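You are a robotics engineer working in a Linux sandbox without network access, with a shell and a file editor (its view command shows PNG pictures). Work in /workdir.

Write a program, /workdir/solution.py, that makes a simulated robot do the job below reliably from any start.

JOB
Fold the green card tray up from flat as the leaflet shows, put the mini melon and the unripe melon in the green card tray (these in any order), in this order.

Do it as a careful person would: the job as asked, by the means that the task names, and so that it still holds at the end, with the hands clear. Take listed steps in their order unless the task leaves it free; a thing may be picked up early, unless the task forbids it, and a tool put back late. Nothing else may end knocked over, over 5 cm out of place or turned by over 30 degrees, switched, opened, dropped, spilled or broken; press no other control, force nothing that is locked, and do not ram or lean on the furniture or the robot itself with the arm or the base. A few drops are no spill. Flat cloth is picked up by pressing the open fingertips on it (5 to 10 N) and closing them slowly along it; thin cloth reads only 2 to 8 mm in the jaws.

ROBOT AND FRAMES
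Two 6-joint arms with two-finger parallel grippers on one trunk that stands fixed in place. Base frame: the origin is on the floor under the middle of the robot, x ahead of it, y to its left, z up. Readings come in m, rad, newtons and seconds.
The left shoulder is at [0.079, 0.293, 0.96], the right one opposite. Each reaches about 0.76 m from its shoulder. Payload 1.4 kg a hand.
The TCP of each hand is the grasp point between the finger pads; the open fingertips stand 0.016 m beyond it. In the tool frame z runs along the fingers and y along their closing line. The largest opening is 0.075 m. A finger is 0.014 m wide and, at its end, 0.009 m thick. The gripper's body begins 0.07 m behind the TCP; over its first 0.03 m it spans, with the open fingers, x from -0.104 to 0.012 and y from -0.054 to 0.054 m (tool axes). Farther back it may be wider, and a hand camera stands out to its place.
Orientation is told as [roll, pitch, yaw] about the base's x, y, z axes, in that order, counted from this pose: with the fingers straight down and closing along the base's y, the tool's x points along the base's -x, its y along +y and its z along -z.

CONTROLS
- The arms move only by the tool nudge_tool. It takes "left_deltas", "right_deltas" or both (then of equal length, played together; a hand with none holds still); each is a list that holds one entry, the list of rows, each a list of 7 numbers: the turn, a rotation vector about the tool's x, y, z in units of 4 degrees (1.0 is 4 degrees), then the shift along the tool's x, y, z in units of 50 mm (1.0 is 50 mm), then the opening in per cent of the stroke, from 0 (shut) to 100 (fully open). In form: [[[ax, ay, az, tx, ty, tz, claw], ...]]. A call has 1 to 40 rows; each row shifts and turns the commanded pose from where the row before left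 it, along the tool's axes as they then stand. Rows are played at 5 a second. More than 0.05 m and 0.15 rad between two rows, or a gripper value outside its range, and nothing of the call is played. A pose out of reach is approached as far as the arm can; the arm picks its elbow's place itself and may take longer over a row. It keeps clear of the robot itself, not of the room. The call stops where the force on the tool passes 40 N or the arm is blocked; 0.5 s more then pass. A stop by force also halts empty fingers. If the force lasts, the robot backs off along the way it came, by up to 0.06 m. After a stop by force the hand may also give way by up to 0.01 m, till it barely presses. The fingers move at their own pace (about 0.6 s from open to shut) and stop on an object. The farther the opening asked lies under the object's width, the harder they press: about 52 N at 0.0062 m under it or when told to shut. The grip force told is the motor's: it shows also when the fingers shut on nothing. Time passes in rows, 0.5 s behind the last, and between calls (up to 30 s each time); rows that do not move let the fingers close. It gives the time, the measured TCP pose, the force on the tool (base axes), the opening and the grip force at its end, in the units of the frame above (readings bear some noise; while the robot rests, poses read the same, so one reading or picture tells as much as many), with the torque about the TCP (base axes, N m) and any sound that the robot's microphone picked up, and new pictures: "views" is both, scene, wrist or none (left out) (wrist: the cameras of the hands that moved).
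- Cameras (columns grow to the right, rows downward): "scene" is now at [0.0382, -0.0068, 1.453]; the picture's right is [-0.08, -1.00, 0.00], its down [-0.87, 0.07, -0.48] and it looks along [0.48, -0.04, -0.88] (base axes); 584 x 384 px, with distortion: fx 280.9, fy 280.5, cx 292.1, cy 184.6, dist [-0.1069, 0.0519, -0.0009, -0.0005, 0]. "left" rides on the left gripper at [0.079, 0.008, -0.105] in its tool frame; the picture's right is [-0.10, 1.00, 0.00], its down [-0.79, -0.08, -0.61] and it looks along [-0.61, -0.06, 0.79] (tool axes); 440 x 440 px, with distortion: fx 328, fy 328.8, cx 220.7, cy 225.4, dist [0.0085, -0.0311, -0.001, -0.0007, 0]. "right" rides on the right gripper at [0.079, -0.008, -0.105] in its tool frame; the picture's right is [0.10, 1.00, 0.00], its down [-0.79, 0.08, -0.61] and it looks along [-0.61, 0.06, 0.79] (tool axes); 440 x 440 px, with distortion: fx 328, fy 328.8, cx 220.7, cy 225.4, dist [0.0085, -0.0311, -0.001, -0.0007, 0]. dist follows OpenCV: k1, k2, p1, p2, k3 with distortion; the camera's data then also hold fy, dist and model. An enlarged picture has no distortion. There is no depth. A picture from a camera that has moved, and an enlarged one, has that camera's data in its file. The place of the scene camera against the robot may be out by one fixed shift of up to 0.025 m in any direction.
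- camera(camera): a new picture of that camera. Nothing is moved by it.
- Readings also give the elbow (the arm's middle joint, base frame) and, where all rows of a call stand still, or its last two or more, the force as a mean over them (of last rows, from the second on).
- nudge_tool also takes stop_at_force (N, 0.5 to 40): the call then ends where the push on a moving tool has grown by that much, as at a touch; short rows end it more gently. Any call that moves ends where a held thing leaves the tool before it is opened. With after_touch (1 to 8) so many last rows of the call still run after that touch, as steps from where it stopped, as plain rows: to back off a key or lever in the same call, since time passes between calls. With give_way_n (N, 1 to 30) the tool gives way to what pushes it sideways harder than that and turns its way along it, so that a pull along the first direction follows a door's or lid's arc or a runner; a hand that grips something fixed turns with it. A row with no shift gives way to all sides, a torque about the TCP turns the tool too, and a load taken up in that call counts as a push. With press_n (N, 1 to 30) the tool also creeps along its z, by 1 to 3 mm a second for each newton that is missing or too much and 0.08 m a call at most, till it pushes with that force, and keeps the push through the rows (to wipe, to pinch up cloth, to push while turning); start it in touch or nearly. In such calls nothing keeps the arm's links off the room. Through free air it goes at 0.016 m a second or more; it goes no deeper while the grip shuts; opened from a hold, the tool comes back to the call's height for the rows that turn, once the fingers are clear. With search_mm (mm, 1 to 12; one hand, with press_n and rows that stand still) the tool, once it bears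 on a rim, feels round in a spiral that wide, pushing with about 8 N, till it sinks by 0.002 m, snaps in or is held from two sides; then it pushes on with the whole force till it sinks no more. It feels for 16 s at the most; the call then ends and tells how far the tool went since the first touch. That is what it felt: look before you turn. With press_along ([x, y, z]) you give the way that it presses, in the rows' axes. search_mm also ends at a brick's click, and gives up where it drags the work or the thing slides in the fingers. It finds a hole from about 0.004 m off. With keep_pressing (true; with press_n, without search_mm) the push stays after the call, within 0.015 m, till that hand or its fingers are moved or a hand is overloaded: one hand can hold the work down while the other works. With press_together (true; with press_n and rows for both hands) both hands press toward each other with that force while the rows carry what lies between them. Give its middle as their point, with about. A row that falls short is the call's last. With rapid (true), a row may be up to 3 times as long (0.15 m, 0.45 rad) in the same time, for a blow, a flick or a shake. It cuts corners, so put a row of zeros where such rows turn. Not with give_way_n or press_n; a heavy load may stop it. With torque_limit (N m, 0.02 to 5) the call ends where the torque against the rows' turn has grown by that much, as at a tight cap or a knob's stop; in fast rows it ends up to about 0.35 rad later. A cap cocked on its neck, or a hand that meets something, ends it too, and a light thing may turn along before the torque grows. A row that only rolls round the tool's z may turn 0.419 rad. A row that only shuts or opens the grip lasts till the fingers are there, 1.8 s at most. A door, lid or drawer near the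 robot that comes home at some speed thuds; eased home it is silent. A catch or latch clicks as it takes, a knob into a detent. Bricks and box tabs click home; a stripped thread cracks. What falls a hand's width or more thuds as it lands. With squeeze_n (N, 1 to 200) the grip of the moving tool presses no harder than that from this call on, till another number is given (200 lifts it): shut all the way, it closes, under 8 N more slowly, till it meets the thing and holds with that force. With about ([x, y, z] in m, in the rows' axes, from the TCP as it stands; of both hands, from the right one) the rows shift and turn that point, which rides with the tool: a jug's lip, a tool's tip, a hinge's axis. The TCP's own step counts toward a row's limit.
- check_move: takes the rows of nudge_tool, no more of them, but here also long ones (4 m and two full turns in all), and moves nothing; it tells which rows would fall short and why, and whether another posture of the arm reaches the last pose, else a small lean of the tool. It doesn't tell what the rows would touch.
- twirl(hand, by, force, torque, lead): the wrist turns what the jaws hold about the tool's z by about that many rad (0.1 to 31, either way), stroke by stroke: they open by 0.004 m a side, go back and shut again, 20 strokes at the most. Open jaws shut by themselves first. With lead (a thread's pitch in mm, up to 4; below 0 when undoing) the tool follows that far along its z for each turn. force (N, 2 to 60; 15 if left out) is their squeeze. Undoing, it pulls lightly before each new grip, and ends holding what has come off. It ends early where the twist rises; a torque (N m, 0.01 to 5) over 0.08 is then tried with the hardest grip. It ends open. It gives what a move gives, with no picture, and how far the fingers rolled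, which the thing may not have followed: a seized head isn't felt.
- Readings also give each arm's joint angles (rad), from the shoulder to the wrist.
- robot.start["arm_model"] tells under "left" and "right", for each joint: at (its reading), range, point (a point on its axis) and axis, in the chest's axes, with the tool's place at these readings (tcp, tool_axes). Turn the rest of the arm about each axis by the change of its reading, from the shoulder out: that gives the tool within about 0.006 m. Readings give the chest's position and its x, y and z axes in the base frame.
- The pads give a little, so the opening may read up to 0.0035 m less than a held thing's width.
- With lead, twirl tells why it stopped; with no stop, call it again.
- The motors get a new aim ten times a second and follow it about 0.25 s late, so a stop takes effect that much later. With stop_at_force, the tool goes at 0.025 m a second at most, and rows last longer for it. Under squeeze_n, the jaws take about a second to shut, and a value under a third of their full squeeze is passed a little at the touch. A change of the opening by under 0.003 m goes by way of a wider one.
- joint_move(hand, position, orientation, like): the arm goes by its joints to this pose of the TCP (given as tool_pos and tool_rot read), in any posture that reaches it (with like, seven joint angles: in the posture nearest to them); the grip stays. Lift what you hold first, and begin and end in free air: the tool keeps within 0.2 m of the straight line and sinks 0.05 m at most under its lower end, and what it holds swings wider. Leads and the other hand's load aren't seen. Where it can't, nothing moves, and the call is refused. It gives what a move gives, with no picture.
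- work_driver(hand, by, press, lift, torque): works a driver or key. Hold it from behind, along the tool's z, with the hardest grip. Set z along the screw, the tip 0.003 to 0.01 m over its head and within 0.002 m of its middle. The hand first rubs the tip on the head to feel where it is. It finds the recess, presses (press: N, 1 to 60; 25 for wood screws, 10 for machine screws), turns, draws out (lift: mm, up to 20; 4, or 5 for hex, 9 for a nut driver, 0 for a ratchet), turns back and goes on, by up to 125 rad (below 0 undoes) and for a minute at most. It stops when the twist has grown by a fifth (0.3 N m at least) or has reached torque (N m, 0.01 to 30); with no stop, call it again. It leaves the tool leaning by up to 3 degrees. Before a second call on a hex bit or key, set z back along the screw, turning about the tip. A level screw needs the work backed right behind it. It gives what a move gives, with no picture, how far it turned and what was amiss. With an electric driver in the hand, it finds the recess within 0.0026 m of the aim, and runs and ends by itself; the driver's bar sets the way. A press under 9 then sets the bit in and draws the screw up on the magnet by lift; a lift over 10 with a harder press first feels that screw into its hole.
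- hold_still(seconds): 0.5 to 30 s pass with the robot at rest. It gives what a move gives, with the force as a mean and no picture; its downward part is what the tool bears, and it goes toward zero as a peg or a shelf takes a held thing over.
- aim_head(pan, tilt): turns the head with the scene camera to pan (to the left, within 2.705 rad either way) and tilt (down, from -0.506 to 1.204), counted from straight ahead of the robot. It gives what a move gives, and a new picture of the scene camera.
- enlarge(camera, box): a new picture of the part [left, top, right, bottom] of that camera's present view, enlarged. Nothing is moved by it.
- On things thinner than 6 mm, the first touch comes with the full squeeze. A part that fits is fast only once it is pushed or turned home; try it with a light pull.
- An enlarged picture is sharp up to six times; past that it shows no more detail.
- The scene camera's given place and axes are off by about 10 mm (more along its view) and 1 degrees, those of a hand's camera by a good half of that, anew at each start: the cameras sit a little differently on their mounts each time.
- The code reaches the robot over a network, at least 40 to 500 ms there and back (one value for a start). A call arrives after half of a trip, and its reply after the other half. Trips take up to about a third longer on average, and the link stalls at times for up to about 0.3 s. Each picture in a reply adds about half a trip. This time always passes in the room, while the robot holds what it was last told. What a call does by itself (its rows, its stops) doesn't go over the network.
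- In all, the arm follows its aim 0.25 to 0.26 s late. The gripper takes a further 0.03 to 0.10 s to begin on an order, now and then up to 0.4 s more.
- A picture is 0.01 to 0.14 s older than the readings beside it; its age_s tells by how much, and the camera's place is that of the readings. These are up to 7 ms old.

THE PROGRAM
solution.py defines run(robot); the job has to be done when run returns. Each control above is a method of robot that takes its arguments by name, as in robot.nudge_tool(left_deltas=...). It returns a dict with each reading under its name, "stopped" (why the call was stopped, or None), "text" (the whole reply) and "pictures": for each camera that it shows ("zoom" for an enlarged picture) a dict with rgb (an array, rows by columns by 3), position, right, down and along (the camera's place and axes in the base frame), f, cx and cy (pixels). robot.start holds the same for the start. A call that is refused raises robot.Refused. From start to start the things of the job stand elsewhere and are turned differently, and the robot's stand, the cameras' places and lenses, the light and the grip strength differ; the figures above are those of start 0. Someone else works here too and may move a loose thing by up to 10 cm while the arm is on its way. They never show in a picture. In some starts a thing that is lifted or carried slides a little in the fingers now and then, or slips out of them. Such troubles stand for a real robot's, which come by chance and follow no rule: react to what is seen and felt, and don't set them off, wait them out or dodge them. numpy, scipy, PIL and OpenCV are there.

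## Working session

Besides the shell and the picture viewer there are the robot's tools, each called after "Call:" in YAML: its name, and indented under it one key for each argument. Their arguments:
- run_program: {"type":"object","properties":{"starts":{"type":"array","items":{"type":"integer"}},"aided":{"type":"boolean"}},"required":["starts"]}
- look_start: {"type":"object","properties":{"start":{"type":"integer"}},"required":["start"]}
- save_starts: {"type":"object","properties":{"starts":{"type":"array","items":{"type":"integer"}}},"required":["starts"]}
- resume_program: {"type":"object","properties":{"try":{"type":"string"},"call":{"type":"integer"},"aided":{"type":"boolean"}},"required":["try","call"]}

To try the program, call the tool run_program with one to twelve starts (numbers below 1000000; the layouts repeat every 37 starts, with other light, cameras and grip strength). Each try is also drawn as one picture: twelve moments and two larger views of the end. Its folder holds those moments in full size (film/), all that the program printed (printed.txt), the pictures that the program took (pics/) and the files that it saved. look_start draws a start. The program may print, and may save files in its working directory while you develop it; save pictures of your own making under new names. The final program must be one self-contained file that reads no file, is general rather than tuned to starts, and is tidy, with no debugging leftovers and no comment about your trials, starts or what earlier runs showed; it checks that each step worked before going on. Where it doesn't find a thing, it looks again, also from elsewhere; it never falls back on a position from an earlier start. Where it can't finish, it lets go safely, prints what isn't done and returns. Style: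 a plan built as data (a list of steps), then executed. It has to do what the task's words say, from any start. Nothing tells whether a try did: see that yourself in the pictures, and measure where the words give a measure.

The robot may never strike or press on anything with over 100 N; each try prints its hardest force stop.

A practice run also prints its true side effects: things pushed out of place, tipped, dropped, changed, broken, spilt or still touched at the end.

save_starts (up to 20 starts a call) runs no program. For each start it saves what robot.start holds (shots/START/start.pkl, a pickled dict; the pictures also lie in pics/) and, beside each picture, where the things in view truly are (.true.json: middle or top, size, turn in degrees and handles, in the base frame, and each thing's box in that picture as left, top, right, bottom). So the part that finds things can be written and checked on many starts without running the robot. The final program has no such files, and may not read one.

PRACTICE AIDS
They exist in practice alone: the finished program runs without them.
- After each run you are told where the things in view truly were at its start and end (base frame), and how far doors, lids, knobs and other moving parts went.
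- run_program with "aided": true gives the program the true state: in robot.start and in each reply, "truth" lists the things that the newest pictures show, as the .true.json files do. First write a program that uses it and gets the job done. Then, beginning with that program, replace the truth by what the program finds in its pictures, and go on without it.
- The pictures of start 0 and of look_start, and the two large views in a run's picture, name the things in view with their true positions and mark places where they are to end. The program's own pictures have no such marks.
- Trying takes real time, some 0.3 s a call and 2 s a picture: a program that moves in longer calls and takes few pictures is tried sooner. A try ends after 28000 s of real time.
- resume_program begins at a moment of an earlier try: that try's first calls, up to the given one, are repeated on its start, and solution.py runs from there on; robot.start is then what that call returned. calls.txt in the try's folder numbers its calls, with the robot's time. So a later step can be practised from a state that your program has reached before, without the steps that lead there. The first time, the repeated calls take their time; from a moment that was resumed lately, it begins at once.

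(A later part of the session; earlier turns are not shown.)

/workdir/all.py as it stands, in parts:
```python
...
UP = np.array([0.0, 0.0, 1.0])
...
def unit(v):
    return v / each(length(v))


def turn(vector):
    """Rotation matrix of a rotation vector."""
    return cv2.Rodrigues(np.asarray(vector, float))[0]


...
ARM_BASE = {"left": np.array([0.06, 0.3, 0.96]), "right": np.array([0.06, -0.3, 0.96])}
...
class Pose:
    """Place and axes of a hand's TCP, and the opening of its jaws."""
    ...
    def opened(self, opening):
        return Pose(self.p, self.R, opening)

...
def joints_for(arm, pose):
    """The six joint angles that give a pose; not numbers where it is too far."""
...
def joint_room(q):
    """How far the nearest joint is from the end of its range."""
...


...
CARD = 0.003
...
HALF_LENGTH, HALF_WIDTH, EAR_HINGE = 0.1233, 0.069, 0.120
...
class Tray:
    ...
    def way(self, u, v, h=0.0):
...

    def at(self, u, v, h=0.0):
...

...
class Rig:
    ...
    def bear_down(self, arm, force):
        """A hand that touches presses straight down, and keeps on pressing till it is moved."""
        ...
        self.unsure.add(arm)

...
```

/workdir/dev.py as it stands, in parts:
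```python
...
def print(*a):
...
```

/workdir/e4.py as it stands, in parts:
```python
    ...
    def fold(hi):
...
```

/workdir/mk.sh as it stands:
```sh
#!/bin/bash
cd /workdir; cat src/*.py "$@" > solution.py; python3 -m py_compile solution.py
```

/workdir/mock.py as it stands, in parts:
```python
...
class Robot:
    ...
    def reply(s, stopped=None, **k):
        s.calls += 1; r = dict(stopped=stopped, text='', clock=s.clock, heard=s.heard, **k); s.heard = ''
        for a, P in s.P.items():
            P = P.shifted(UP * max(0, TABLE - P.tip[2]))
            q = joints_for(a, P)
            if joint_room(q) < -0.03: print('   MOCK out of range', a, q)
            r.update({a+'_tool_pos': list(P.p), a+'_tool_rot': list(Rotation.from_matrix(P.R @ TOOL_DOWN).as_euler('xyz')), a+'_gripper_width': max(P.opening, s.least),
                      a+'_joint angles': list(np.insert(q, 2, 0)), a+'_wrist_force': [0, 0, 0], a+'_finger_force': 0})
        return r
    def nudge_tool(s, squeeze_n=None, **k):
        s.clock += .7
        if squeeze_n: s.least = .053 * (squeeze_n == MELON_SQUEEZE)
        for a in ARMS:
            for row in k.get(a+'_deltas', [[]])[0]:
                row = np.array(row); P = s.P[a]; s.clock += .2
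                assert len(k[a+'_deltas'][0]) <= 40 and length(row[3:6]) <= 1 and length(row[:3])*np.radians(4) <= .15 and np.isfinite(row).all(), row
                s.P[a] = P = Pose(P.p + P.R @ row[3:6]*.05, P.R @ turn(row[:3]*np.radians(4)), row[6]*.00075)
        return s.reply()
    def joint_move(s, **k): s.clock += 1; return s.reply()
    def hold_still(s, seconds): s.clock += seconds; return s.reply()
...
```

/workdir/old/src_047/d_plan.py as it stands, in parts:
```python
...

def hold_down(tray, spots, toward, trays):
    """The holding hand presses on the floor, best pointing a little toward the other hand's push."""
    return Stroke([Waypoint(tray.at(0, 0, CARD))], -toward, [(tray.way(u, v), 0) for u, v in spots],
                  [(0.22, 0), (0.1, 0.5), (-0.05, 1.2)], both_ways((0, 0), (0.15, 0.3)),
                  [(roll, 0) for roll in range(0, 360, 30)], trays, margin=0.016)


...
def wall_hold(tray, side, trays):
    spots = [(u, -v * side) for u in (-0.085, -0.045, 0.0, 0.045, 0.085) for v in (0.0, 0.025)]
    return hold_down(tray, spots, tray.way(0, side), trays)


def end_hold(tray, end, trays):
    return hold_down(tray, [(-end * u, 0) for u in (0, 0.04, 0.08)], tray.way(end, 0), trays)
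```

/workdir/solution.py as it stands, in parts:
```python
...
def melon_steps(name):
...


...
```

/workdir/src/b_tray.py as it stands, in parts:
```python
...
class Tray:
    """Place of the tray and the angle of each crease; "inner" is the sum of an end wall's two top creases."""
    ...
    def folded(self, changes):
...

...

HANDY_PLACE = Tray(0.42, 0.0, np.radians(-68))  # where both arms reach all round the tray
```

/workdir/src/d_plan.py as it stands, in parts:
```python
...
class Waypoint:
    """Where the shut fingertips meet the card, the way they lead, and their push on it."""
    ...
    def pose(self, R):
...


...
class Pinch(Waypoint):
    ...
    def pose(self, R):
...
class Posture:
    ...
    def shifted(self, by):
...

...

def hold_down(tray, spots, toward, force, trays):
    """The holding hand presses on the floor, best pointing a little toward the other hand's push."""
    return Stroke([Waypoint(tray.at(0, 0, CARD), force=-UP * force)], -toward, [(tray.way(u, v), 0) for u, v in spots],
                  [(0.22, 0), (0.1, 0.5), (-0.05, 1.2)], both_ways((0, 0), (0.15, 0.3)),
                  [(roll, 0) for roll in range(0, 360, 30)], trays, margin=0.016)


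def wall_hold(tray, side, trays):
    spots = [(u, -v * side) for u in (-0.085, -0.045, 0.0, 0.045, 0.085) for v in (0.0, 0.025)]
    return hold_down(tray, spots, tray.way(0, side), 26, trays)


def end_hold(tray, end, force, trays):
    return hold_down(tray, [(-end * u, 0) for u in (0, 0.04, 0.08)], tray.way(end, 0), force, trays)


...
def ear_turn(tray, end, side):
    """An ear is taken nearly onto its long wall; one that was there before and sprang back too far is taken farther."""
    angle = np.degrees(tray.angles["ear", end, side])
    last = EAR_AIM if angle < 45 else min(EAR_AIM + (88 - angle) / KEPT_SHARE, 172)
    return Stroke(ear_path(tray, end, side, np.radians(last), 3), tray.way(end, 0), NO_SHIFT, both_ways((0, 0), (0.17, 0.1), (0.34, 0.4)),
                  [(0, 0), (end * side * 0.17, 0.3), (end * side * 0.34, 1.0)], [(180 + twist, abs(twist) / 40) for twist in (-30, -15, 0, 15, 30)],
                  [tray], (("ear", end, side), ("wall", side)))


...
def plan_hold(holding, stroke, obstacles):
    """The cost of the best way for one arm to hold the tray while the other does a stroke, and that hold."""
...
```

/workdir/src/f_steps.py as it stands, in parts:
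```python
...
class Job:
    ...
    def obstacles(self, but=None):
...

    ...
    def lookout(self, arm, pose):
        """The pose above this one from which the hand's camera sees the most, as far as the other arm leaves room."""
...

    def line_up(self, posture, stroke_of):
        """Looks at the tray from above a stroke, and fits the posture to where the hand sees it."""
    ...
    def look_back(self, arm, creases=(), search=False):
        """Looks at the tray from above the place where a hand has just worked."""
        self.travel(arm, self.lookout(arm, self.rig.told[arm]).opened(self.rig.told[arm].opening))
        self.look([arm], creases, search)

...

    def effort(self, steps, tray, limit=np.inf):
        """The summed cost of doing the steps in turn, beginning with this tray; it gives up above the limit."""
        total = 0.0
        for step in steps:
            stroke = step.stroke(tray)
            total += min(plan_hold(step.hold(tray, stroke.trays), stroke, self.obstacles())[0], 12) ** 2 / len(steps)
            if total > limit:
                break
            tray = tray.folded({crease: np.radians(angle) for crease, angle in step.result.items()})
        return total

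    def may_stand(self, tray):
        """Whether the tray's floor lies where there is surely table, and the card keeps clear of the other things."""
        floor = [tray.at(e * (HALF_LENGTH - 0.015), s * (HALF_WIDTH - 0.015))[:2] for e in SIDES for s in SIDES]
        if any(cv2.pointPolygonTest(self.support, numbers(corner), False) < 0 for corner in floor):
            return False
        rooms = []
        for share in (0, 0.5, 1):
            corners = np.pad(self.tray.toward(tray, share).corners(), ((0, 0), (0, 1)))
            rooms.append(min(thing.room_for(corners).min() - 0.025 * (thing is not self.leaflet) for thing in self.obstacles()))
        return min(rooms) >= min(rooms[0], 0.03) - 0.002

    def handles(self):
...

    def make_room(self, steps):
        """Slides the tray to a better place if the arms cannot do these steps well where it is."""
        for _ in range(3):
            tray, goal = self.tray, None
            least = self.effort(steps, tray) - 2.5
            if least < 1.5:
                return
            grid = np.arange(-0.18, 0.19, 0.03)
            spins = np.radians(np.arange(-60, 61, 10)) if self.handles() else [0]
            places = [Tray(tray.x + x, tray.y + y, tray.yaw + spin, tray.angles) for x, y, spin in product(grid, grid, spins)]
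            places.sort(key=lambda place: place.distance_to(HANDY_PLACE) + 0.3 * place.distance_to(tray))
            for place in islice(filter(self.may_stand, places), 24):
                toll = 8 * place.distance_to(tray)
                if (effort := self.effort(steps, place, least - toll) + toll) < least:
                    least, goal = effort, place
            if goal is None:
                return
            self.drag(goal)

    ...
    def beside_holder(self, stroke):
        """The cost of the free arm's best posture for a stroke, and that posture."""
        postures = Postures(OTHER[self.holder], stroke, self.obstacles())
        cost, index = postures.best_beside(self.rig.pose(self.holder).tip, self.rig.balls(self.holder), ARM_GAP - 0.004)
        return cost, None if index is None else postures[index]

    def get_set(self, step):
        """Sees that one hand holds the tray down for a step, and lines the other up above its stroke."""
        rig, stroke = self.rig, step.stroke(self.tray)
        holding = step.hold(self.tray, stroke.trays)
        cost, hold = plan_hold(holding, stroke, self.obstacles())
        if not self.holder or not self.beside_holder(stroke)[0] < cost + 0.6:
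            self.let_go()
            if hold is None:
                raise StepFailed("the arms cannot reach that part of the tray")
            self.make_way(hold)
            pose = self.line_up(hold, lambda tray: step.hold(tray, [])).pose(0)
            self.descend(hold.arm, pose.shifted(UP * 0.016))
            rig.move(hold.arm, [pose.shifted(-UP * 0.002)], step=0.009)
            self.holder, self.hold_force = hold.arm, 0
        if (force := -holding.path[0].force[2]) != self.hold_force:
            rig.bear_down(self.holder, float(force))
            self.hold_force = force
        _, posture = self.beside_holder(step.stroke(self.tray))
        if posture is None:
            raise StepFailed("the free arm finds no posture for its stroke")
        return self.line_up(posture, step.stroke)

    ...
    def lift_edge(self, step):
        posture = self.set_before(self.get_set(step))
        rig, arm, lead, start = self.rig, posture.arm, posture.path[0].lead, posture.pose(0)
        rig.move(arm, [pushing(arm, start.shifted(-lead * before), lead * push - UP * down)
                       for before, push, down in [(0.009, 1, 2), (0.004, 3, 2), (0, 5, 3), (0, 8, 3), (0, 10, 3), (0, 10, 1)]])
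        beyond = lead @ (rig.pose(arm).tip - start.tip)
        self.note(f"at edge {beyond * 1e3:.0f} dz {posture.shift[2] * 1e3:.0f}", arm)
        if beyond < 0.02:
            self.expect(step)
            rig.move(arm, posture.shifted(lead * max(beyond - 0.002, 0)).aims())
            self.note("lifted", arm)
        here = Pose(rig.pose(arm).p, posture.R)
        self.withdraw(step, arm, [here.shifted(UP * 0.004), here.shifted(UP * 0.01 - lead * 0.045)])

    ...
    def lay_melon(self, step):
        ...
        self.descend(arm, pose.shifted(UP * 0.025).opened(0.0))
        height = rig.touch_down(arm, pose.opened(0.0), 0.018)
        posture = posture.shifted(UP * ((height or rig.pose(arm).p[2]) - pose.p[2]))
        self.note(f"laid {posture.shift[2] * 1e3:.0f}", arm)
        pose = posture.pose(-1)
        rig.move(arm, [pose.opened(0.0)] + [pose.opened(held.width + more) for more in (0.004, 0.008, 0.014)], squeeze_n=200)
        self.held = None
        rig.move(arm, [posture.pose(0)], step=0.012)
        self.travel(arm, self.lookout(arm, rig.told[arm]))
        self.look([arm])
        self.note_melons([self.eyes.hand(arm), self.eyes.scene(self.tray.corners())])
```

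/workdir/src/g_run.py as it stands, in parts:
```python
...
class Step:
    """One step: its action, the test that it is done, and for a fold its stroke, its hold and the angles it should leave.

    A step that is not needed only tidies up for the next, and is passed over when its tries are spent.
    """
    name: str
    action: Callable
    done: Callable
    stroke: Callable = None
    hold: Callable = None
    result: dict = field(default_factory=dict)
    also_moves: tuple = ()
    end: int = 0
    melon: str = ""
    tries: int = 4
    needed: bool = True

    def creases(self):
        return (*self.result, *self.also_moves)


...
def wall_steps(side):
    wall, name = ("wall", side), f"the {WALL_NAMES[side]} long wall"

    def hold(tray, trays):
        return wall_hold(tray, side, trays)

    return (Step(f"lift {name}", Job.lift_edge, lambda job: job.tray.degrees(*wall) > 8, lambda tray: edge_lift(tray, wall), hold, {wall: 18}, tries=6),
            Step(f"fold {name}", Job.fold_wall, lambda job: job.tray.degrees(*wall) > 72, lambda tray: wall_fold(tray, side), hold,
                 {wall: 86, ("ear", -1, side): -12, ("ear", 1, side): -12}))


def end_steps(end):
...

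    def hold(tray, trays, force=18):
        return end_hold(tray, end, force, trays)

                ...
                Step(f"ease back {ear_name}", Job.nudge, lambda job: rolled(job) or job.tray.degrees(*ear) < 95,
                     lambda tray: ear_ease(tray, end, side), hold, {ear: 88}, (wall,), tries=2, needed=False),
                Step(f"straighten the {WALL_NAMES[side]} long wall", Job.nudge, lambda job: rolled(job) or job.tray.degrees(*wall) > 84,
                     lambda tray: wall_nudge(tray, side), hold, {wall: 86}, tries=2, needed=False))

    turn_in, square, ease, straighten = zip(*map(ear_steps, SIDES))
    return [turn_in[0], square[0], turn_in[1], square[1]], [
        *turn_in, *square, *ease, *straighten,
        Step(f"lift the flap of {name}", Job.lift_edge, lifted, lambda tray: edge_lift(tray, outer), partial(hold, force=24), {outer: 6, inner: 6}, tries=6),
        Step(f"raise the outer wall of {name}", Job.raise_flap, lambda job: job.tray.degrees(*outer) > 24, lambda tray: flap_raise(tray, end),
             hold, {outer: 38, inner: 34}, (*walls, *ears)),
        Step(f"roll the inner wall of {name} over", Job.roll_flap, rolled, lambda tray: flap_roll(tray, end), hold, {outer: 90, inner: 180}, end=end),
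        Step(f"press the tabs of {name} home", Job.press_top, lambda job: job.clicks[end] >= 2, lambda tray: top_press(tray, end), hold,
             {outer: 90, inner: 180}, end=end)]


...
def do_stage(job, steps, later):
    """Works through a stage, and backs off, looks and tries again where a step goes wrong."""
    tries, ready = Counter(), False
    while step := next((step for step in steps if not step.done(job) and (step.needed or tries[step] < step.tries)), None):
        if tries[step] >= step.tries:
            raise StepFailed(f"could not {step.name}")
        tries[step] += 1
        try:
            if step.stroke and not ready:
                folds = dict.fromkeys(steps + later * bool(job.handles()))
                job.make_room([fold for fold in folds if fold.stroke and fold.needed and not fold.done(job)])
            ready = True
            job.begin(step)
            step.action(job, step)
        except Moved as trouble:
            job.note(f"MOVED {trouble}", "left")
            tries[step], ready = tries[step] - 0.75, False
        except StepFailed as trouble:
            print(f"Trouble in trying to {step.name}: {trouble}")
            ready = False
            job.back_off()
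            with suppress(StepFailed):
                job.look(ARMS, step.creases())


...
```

```bash
cd /workdir; cat > ed.py <<'E'
class F:
    def __init__(s,p): s.p='/workdir/'+p; s.t=open(s.p).read()
    def __enter__(s): return s
    def __exit__(s,e,*a):
        if e is None: open(s.p,'w').write(s.t)
    def swap(s,old,new):
        assert s.t.count(old)==1,(s.t.count(old),old); s.t=s.t.replace(old,new)
    def between(s,a,b,new):
        assert s.t.count(a)==1,(s.t.count(a),a)
        i=s.t.index(a); j=s.t.index(b,i) if b else len(s.t); s.t=s.t[:i]+new+s.t[j:]
E
python3 - <<'E'
from ed import F
with F('src/d_plan.py') as f:
    f.swap("[(180 + twist, abs(twist) / 40) for twist in (-30, -15, 0, 15, 30)]","[(180 - end * side * twist, abs(twist - 10) / 40) for twist in (-30, -15, 0, 15, 30, 45)]")
with F('src/b_tray.py') as f: f.swap("Tray(0.42, 0.0, np.radians(-68))","Tray(0.42, 0.03, np.radians(-80))")
with F('src/f_steps.py') as f:
    f.between("    def effort(","    def may_stand",'''    def effort(self, steps, tray, limit=np.inf):
        """The cost of doing the steps in turn, beginning with this tray, the first counting most; it gives up above the limit."""
        total = 0.0
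        for number, step in enumerate(steps):
            stroke = step.stroke(tray)
            total += min(plan_hold(step.hold(tray, stroke.trays), stroke, self.obstacles())[0], 7) ** 2 / (1 + number)
            if total > limit:
                break
            tray = tray.folded({crease: np.radians(angle) for crease, angle in step.result.items()})
        return total

''')
    f.between("    def make_room(","            grid =",'''    def make_room(self, steps):
        """If the arms cannot do the first of these steps well where the tray is, slides it to a better place for all."""
        for _ in range(3):
            tray, goal = self.tray, None
            if self.effort(steps[:1], tray) < 2.7 ** 2:
                return
            least = self.effort(steps, tray) - 3
''')
    f.swap("toll = 8 * place","toll = 20 * place")
    f.swap("islice(filter(self.may_stand, places), 24)","islice(filter(self.may_stand, places), 40)")
with F('src/g_run.py') as f:
    f.between("    tries, ready = Counter()","    while step :=","    tries = Counter()\n")
    f.between("            if step.stroke and not ready:","            job.begin",'''            if step.stroke:
                ahead = [fold for fold in steps + later * bool(job.handles()) if fold.stroke and fold.needed and not fold.done(job)]
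                job.make_room(list(dict.fromkeys([step, *ahead])))
''')
    f.swap("tries[step], ready = tries[step] - 0.75, False","tries[step] -= 0.75")
    f.swap("            ready = False\n","")
E
./mk.sh dev.py; time python3 mock.py 2>&1 | cut -c1-330
```

```text
< truncated: earlier output is in /tmp/bash_jobs.1000/7b6c1c8a5e45/stdout >
 no posture for its stroke ; Stopped: could not fold the near long wall. Not done: raise the long walls; turn the ears in; close the right end; close the left end; put the melons 
1 (0.430,0.161,-91)  602s cpu 58 costs 0 2 2 1 2 1 1 2 0 0 0 0 0 0 0 0 to (0.370,0.131,-81) W
2 (0.429,0.118,-56)  562s cpu 28 costs 0 0 1 1 2 2 1 2 0 0 0 0 1 0 0 0 to (0.339,0.178,-76) W
3 (0.418,0.214,-51)  329s cpu 40 costs 1 0 3 1 3 1 1 inf inf inf inf to (0.388,0.214,-71) W ; ! turn in the far ear of the right end: the arms cannot reach that part of the tray ; Stopped: could not turn in the far ear of the right end. Not done: turn the ears in; close the right end; close the left end; put the melons in the tr
4 (0.295,0.093,-48)  609s cpu 31 costs 0 1 2 1 1 2 1 2 0 0 0 0 0 0 0 0 to (0.385,0.063,-88) W
5 (0.314,0.112,-33)  232s cpu 24 costs 0 0 1 2 2 2 2 ! fold the far long wall: the free arm finds no posture for its stroke ; Stopped: could not fold the far long wall. Not done: raise the long walls; turn the ears in; close the right end; close the left end; put the melons i
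6 (0.481,0.207,-82)  432s cpu 20 costs 2 2 2 2 1 1 1 3 0 0 1 to (0.421,0.177,-82) W ; to (0.451,0.177,-102)  ;    MOCK out of range right [0.759   nan   nan   nan 1.709 0.962] ; ! roll the inner wall of the right end over: a pose is out of the right arm's reach ; Trouble ) ; Trouble          ~~~~~~~~^^^ ; Trouble   File "solutio
7 (0.395,0.134,-67)  161s cpu 3 costs 0 0 0 0 0 0 ! lift the far long wall: the free arm finds no posture for its stroke ; Stopped: could not lift the far long wall. Not done: raise the long walls; turn the ears in; close the right end; close the left end; put the melons i
8 (0.504,0.197,-97)  631s cpu 55 costs 1 1 3 3 1 1 1 2 0 0 0 0 0 0 0 0 to (0.444,0.107,-97) W ; to (0.444,0.077,-87) W
9 (0.438,0.131,-44)  209s cpu 2 costs 0 0 0 0 0 0 ! lift the far long wall: the free arm finds no posture for its stroke ; Stopped: could not lift the far long wall. Not done: raise the long walls; turn the ears in; close the right end; close the left end; put the melons i
10 (0.463,0.218,-101) 216s cpu 30 costs 1 2 2 2 2 2 2 to (0.403,0.128,-101)  ; ! lift the near long wall: the right arm has no clear way ; Stopped: could not lift the near long wall. Not done: raise the long walls; turn the ears in; close the right end; close the left end; put the melons 
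11 (0.393,0.092,-30)  565s cpu 30 costs 0 0 1 1 1 2 1 2 0 0 0 0 0 0 0 0 to (0.393,0.092,-80) W
12 (0.329,0.086,-38)  585s cpu 34 costs 0 0 1 1 1 2 1 2 0 0 0 0 0 0 0 0 to (0.359,0.056,-88) W
13 (0.297,0.147,-58)  181s cpu 27 costs 0 3 3 3 3 3 3 ! lift the near long wall: the free arm finds no posture for its stroke ; Stopped: could not lift the near long wall. Not done: raise the long walls; turn the ears in; close the right end; close the left end; put the melons 
14 (0.303,0.242,-56)  665s cpu 46 costs 0 3 1 2 3 2 1 2 0 0 0 0 1 0 0 0 to (0.333,0.152,-56) W ; to (0.393,0.122,-66) W ; to (0.303,0.182,-76) W ; to (0.333,0.152,-76) W ; ! lay the unripe melon in the tray: the hand cannot get into the tray ; Stopped: could not lay the unripe melon in the tray. Not done: put the melons in the t
15 (0.472,0.010,-48)  355s cpu 23 costs 0 0 1 2 1 2 1 inf inf inf inf to (0.442,0.010,-78) W ; ! turn in the far ear of the right end: the arms cannot reach that part of the tray ; Stopped: could not turn in the far ear of the right end. Not done: turn the ears in; close the right end; close the left end; put the melons in the t
16 (0.316,0.059,-63)  593s cpu 40 costs 0 2 2 1 1 1 1 2 0 0 0 0 0 0 0 0 to (0.376,0.059,-93) W
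17 (0.363,0.018,-58)  583s cpu 36 costs 0 1 1 1 1 2 1 2 0 0 0 0 0 0 0 0 to (0.363,0.018,-88) W
18 (0.357,0.153,-55)  583s cpu 27 costs 0 1 1 1 1 1 1 2 0 0 0 0 0 0 0 0 to (0.387,0.123,-85) W
19 (0.516,0.258,-112) 84s cpu 5 costs 2 to (0.456,0.168,-112)  ;    MOCK out of range left [0.261   nan   nan   nan 1.421 1.448] ; ! lift the far long wall: a pose is out of the left arm's reach ; Trouble ) ; Trouble          
Still running in the background as job /tmp/bash_jobs.1000/7b6c1c8a5e45 (pid 6115).
```

```bash
cd /workdir; kill -- -$(cat /tmp/bash_jobs.1000/7b6c1c8a5e45/pid) 2>/dev/null; tail -18 /tmp/bash_jobs.1000/7b6c1c8a5e45/stdout | cut -c1-260; python3 mock.py 7 -v | cut -c1-150 | head -8; python3 mock.py 19 -v | cut -c1-150 | tail -22
```

```text
19 (0.516,0.258,-112) 84s cpu 5 costs 2 to (0.456,0.168,-112)  ;    MOCK out of range left [0.261   nan   nan   nan 1.421 1.448] ; ! lift the far long wall: a pose is out of the left arm's reach ; Trouble ) ; Trouble          ~~~~~~~~^^^ ; Trouble   File "solu
20 (0.383,0.185,-40)  237s cpu 9 costs 0 0 2 3 3 3 3 ! fold the far long wall: the free arm finds no posture for its stroke ; Stopped: could not fold the far long wall. Not done: raise the long walls; turn the ears in; close the right end; close the left end; 
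21 (0.410,0.066,-60)  630s cpu 36 costs 0 0 1 2 2 2 1 2 0 0 0 0 0 0 0 0 to (0.410,0.006,-70) W ; to (0.380,0.006,-70) W
22 (0.344,0.055,-61)  601s cpu 35 costs 0 1 1 2 1 2 1 2 0 0 0 0 0 0 0 0 to (0.374,-0.005,-91) 
23 (0.335,0.077,-44)  594s cpu 40 costs 0 0 1 1 1 1 2 2 0 0 0 0 0 0 0 0 to (0.365,0.077,-94) W
24 (0.369,0.105,-47)  662s cpu 87 costs 1 0 1 2 2 2 1 2 0 0 0 0 1 0 0 0 to (0.369,0.045,-67) W ; to (0.399,0.045,-67) W
25 (0.274,0.144,-77)  216s cpu 37 costs 2 1 2 2 2 2 to (0.394,0.024,-77) W ; ! fold the near long wall: the free arm finds no posture for its stroke ; Stopped: could not fold the near long wall. Not done: raise the long walls; turn the ears in; close the right
26 (0.473,0.189,-79)  66s cpu 1 costs 1    MOCK out of range left [0.032   nan   nan   nan 1.467 1.794] ; ! lift the far long wall: a pose is out of the left arm's reach ; Trouble ) ; Trouble          ~~~~~~~~^^^ ; Trouble   File "solution.py", line 1776, in r
27 (0.359,0.165,-20)  167s cpu 12 costs 0 0 1 1 1 1 ! fold the near long wall: the free arm finds no posture for its stroke ; Stopped: could not fold the near long wall. Not done: raise the long walls; turn the ears in; close the right end; close the left end;
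28 (0.430,0.000,-40)  607s cpu 34 costs 0 0 1 1 1 2 1 2 0 0 0 0 0 0 0 0 to (0.430,0.030,-90) W
29 (0.408,0.117,-32)  172s cpu 14 costs 0 0 1 1 1 1 ! fold the near long wall: the free arm finds no posture for its stroke ; Stopped: could not fold the near long wall. Not done: raise the long walls; turn the ears in; close the right end; close the left end;
30 (0.322,0.105,-34)  612s cpu 38 costs 0 0 1 1 1 1 1 2 0 0 0 0 0 0 0 0 to (0.382,0.105,-84) W
31 (0.354,0.090,-59)  595s cpu 34 costs 0 1 1 3 2 2 1 2 0 0 0 0 0 0 0 0 to (0.384,0.000,-79) W
32 (0.462,0.202,-105) 70s cpu 1 costs 2    MOCK out of range left [0.176   nan   nan   nan 1.305 1.483] ; ! lift the far long wall: a pose is out of the left arm's reach ; Trouble ) ; Trouble          ~~~~~~~~^^^ ; Trouble   File "solution.py", line 1776, in r
33 (0.295,0.147,-30)  589s cpu 28 costs 0 1 1 1 1 1 1 2 0 0 0 0 0 0 0 0 to (0.385,0.087,-90) W
34 (0.355,0.251,-13)  487s cpu 38 costs 0 1 2 1 1 1 1 2 0 0 1 to (0.355,0.191,-13) W ; to (0.415,0.191,-73) W ; ! turn in the near ear of the left end: the right arm has no clear way ; to (0.325,0.251,-83) W ;    MOCK out of range right [0.981   nan   nan   na
35 (0.451,-0.001,-31) 593s cpu 34 costs 0 0 1 2 1 2 1 2 0 0 0 0 0 0 0 0 to (0.421,-0.001,-81) 
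36 (0.311,0.123,-60)  599s cpu 35 costs 0 2 2 1 1 2 1 2 0 0 0 0 0 0 0 0 to (0.371,0.063,-90) W
7 (0.395,0.134,-67)  161s cpu 3 costs 0 0 0 0 0 0    melons m [ 0.755 -0.154  0.772] u [ 0.719 -0.062  0.772]
leaflet [0.608 0.313] 45 False
== #14 31s lift the far long wall
   aim r  
Trouble in trying to lift the far long wall: the free arm finds no posture for its stroke
   SEE l (0.395,0.134,-67) W0,0  
== #24 52s lift the far long wall
   aim r  
   MOCK out of range left [0.261   nan   nan   nan 1.421 1.448]
   MOCK out of range left [0.261   nan   nan   nan 1.421 1.448]
   MOCK out of range left [0.261   nan   nan   nan 1.421 1.448]
   MOCK out of range left [0.261   nan   nan   nan 1.421 1.448]
Trouble )
Trouble          ~~~~~~~~^^^
Trouble   File "solution.py", line 1776, in run
Trouble     do_stage(job, plan[0][1], [step for _, steps in plan[1:] for step in steps])
Trouble     ~~~~~~~~^^^^^^^^^^^^^^^^^^^^^^^^^^^^^^^^^^^^^^^^^^^^^^^^^^^^^^^^^^^^^^^^^^^^
Trouble   File "solution.py", line 1764, in do_stage
Trouble     job.back_off()
Trouble     ~~~~~~~~~~~~^^
Trouble   File "solution.py", line 1382, in back_off
Trouble     self.travel(arm, parked(arm))
Trouble     ~~~~~~~~~~~^^^^^^^^^^^^^^^^^^
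Trouble   File "solution.py", line 1321, in travel
Trouble     way = joint_way([*out[:-1], *across, *back[-2::-1]])
Trouble   File "solution.py", line 166, in joint_way
Trouble     count = int(np.ceil(np.abs((b - a) / [0.08, 0.08, 0.1, 0.12, 0.12, 0.13]).max()))
Trouble ValueError: cannot convert float NaN to integer
Trouble 
```

```bash
cd /workdir; python3 - <<'E'
from ed import F
with F('src/d_plan.py') as f:
    f.swap("def hold_down(tray, spots, toward, force, trays):","def hold_down(tray, spots, toward, trays):")
    f.swap("Waypoint(tray.at(0, 0, CARD), force=-UP * force)","Waypoint(tray.at(0, 0, CARD))")
    f.swap("tray.way(0, side), 26, trays)","tray.way(0, side), trays)")
    f.swap("def end_hold(tray, end, force, trays):","def end_hold(tray, end, trays):")
    f.swap("tray.way(end, 0), force, trays)","tray.way(end, 0), trays)")
with F('src/g_run.py') as f:
    f.swap('''    def hold(tray, trays, force=18):
        return end_hold(tray, end, force, trays)''','''    def hold(tray, trays):
        return end_hold(tray, end, trays)''')
    f.swap("partial(hold, force=24), {outer: 6, inner: 6}, tries=6)","hold, {outer: 6, inner: 6}, hold_force=24, tries=6)")
    f.swap("{wall: 18}, tries=6)","{wall: 18}, hold_force=26, tries=6)")
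    f.swap('''("ear", 1, side): -12}))''','''("ear", 1, side): -12}, hold_force=26))''')
    f.swap("    end: int = 0\n","    hold_force: float = 18\n    end: int = 0\n")
with F('src/f_steps.py') as f:
    f.between("        if (force := -holding","        _, posture = self.beside",'''        if step.hold_force != self.hold_force:
            rig.bear_down(self.holder, step.hold_force)
            self.hold_force = step.hold_force
''')
    f.swap('''        holding = step.hold(self.tray, stroke.trays)
        cost, hold = plan_hold(holding, stroke, self.obstacles())''','''        cost, hold = plan_hold(step.hold(self.tray, stroke.trays), stroke, self.obstacles())''')
    f.swap('''            pose = self.line_up(hold, lambda tray: step.hold(tray, [])).pose(0)
''','''            pose = replace(self.line_up(hold, lambda tray: step.hold(tray, [])), shift=hold.shift).pose(0)
''')
    f.swap("ARM_GAP - 0.004)","ARM_GAP - 0.007)")
    f.swap("self.lookout(arm, self.rig.told[arm]).opened(self.rig.told[arm].opening)","self.lookout(arm, self.rig.pose(arm)).opened(self.rig.told[arm].opening)")
    f.swap("self.lookout(arm, rig.told[arm])","self.lookout(arm, rig.pose(arm))")
    f.swap("UP * 0.01 - lead * 0.045","UP * 0.012 - lead * 0.036")
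    f.swap("tray.at(e * (HALF_LENGTH - 0.015), s * (HALF_WIDTH - 0.015))","tray.at(e * 0.1, s * 0.03)")
    f.swap("min(rooms[0], 0.03)","min(rooms[0], 0.02)")
    f.swap("Whether the tray's floor lies where","Whether the middle of the floor lies where")
    f.between("            tray, goal = self.tray, None\n            if self.effort(steps[:1]","            grid =",'''            tray, goal = self.tray, None
            if (first := self.effort(steps[:1], tray)) < 2.7 ** 2:
                return
            least = self.effort(steps, tray) - 3
''')
    f.swap("            for place in islice(filter(self.may_stand, places), 40):\n","            better = (place for place in islice(filter(self.may_stand, places), 200) if self.effort(steps[:1], place) < first - 1)\n            for place in islice(better, 20):\n")
with F('mock.py') as f:
    f.swap('''                s.P[a] = P = Pose(P.p + P.R @ row[3:6]*.05, P.R @ turn(row[:3]*np.radians(4)), row[6]*.00075)
''','''                s.P[a] = P = Pose(P.p + P.R @ row[3:6]*.05, P.R @ turn(row[:3]*np.radians(4)), row[6]*.00075)
''')
    f.swap('''            if joint_room(q) < -0.03: print('   MOCK out of range', a, q)
''','''            if joint_room(q) < -0.03:
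                far = 0
                while np.isnan(q).any(): P = P.shifted(-.002 * unit(P.p - ARM_BASE[a])); q = joints_for(a, P); far += 2
                print('   MOCK out of range', a, far or q.round(2))
''')
    f.swap("def joint_move(s, **k): s.clock += 1; return s.reply()","def joint_move(s, hand, position, **k): s.clock += 1; s.P[hand] = Pose(np.array(position), s.P[hand].R, s.P[hand].opening); return s.reply()")
E
./mk.sh dev.py; (python3 mock.py > mock.out 2>&1 &) ; sleep 560; cut -c1-300 mock.out
```

```text
0 (0.282,0.058,-44)  586s cpu 28 costs 1 2 2 2 1 1 1 2 0 0 0 0 0 0 0 0 to (0.402,0.028,-94) W
1 (0.430,0.161,-91)  569s cpu 101 costs 1 2 4 2 2 1 1 2 0 0 0 0 0 0 0 0 to (0.370,0.131,-81) W
2 (0.429,0.118,-56)  568s cpu 42 costs 2 1 2 2 1 1 1 2 0 0 0 0 0 0 0 0 to (0.399,0.088,-86) W
3 (0.418,0.214,-51)  624s cpu 73 costs 2 1 2 2 1 2 2 3 0 0 0 0 0 0 0 0 to (0.358,0.184,-51) W ; to (0.358,0.184,-81) W ; to (0.388,0.154,-91) W
4 (0.295,0.093,-48)  566s cpu 32 costs 1 2 2 2 1 2 1 2 0 0 0 0 0 0 0 0 to (0.385,0.033,-88) W
5 (0.314,0.112,-33)  615s cpu 146 costs 1 1 2 2 3 2 1 2 0 0 0 0 1 0 0 0 to (0.344,0.052,-73) W ; to (0.404,0.022,-63) W
6 (0.481,0.207,-82)  570s cpu 71 costs 1 2 2 2 1 1 1 2 0 0 0 0 0 0 0 0 to (0.451,0.177,-82) W ; to (0.391,0.147,-82) W
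7 (0.395,0.134,-67)  585s cpu 32 costs 2 1 2 2 1 2 1 2 0 0 0 0 0 0 0 0 to (0.395,0.074,-87) W
8 (0.504,0.197,-97)  587s cpu 141 costs 1 1 3 3 1 1 1 2 0 0 0 0 0 0 0 0 to (0.414,0.107,-97) W ; to (0.414,0.107,-87) W
9 (0.438,0.131,-44)  569s cpu 32 costs 1 0 2 2 1 1 1 2 0 0 0 0 0 0 0 0 to (0.408,0.131,-84) W
10 (0.463,0.218,-101) 227s cpu 47 costs 3 1 1 1 1 1 1 to (0.403,0.098,-101)  ; ! lift the near long wall: the right arm has no clear way ; Stopped: could not lift the near long wall. Not done: raise the long walls; turn the ears in; close the right end; close the left end; put the melons 
11 (0.393,0.092,-30)  547s cpu 33 costs 0 0 2 2 1 2 1 2 0 0 0 0 0 0 0 0 to (0.393,0.092,-80) W
12 (0.329,0.086,-38)  584s cpu 39 costs 1 1 2 2 1 2 1 2 0 0 0 0 0 0 0 0 to (0.389,0.056,-88) W
13 (0.297,0.147,-58)  225s cpu 138 costs 1 3 3 4 2 inf inf inf inf ! lift the near long wall: the right arm has no clear way ; to (0.297,0.057,-78) W ; ! turn in the near ear of the left end: the arms cannot reach that part of the tray ; Stopped: could not turn in the near ear of the left end. Not d
14 (0.303,0.242,-56)  634s cpu 107 costs 2 3 3 2 2 3 2 1 2 0 0 0 0 0 0 0 0 ! lift the near long wall: the right arm has no clear way ; to (0.333,0.122,-56) W ; to (0.423,0.092,-56) W ; to (0.363,0.122,-76) W ; ! lay the unripe melon in the tray: the hand cannot get into the tray ; Stopped: could not
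```

```bash
cd /workdir; cat > e9.py <<'E'
def make_plan(melons):
    return [("melon", [replace(step, tries=2) for step in melon_steps(name)]) for name in melons]
E
cp solution.py /tmp/sol_full.py; ./mk.sh dev.py e9.py; python3 mock.py 5 -v | cut -c1-150 | tail -32;  python3 mock.py 5 -v -e | cut -c1-150 | head -12
```

```text
leaflet [0.551 0.224] 65 False
== #14 30s pick up the unripe melon
   grasp r short 8 tilt 22 slope 21 skew 3
   melons m [ 0.726 -0.048  0.772] u [ 0.643 -0.102  0.772]
   grasp r short 8 tilt 22 slope 21 skew 3
   stage 1 r [385.  -7.  70.] F[0. 0. 0.] w75
   melons m [ 0.726 -0.048  0.772] u [ 0.643 -0.102  0.772]
   grasp r short 8 tilt 22 slope 21 skew 3
   stage 2 r [396.   6.  28.] F[0. 0. 0.] w75
   gripped r [394.   2.  27.] F[0. 0. 0.] w53
   risen r [394.   2. 102.] F[0. 0. 0.] w53
== #20 45s lay the unripe melon in the tray
   aim r  
   laid -15 r [56.  0. 10.] F[0. 0. 0.] w53
   aim r  
   melons m [ 0.726 -0.048  0.772] u [0.36  0.082 0.772]
== #32 62s pick up the mini melon
   grasp r short 14 tilt 48 slope 47 skew 3
   melons m [ 0.726 -0.048  0.772] u [0.36  0.082 0.772]
   grasp r short 14 tilt 48 slope 47 skew 3
   stage 1 r [415.  69.  68.] F[0. 0. 0.] w75
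   melons m [ 0.726 -0.048  0.772] u [0.36  0.082 0.772]
   grasp r short 14 tilt 48 slope 47 skew 3
   stage 2 r [435.  96.  38.] F[0. 0. 0.] w75
   gripped r [434.  91.  33.] F[0. 0. 0.] w53
   risen r [434.  91.  83.] F[0. 0. 0.] w53
== #38 74s lay the mini melon in the tray
   aim r  
   laid -15 r [-55.   0.  16.] F[0. 0. 0.] w53
   aim r  
   melons m [0.268 0.142 0.772] u [0.36  0.082 0.772]

5 (0.314,0.112,-33)  234s cpu 46 costs  survey (0.333,0.101,-34) W0,-1  share 0.91 None scene [ 10.   2.  -6.  -2. -17. -11.] mounts {'l': 0, 'r': 0}
   melons m [ 0.723 -0.071  0.807] u [ 0.661 -0.119  0.771]
leaflet [0.561 0.207] 64 False
== #23 30s pick up the unripe melon
   grasp r short 8 tilt 32 slope 31 skew 19
   melons
   MOVED the unripe melon is not where it was l [-194.  258.  328.] F[0. 0. 0.] w75
== #26 35s pick up the unripe melon
   melons m [ 0.723 -0.071  0.807] u [ 0.661 -0.119  0.771]
   grasp r short 8 tilt 32 slope 31 skew 19
   melons
   MOVED the unripe melon is not where it was l [-194.  258.  328.] F[0. 0. 0.] w75
```

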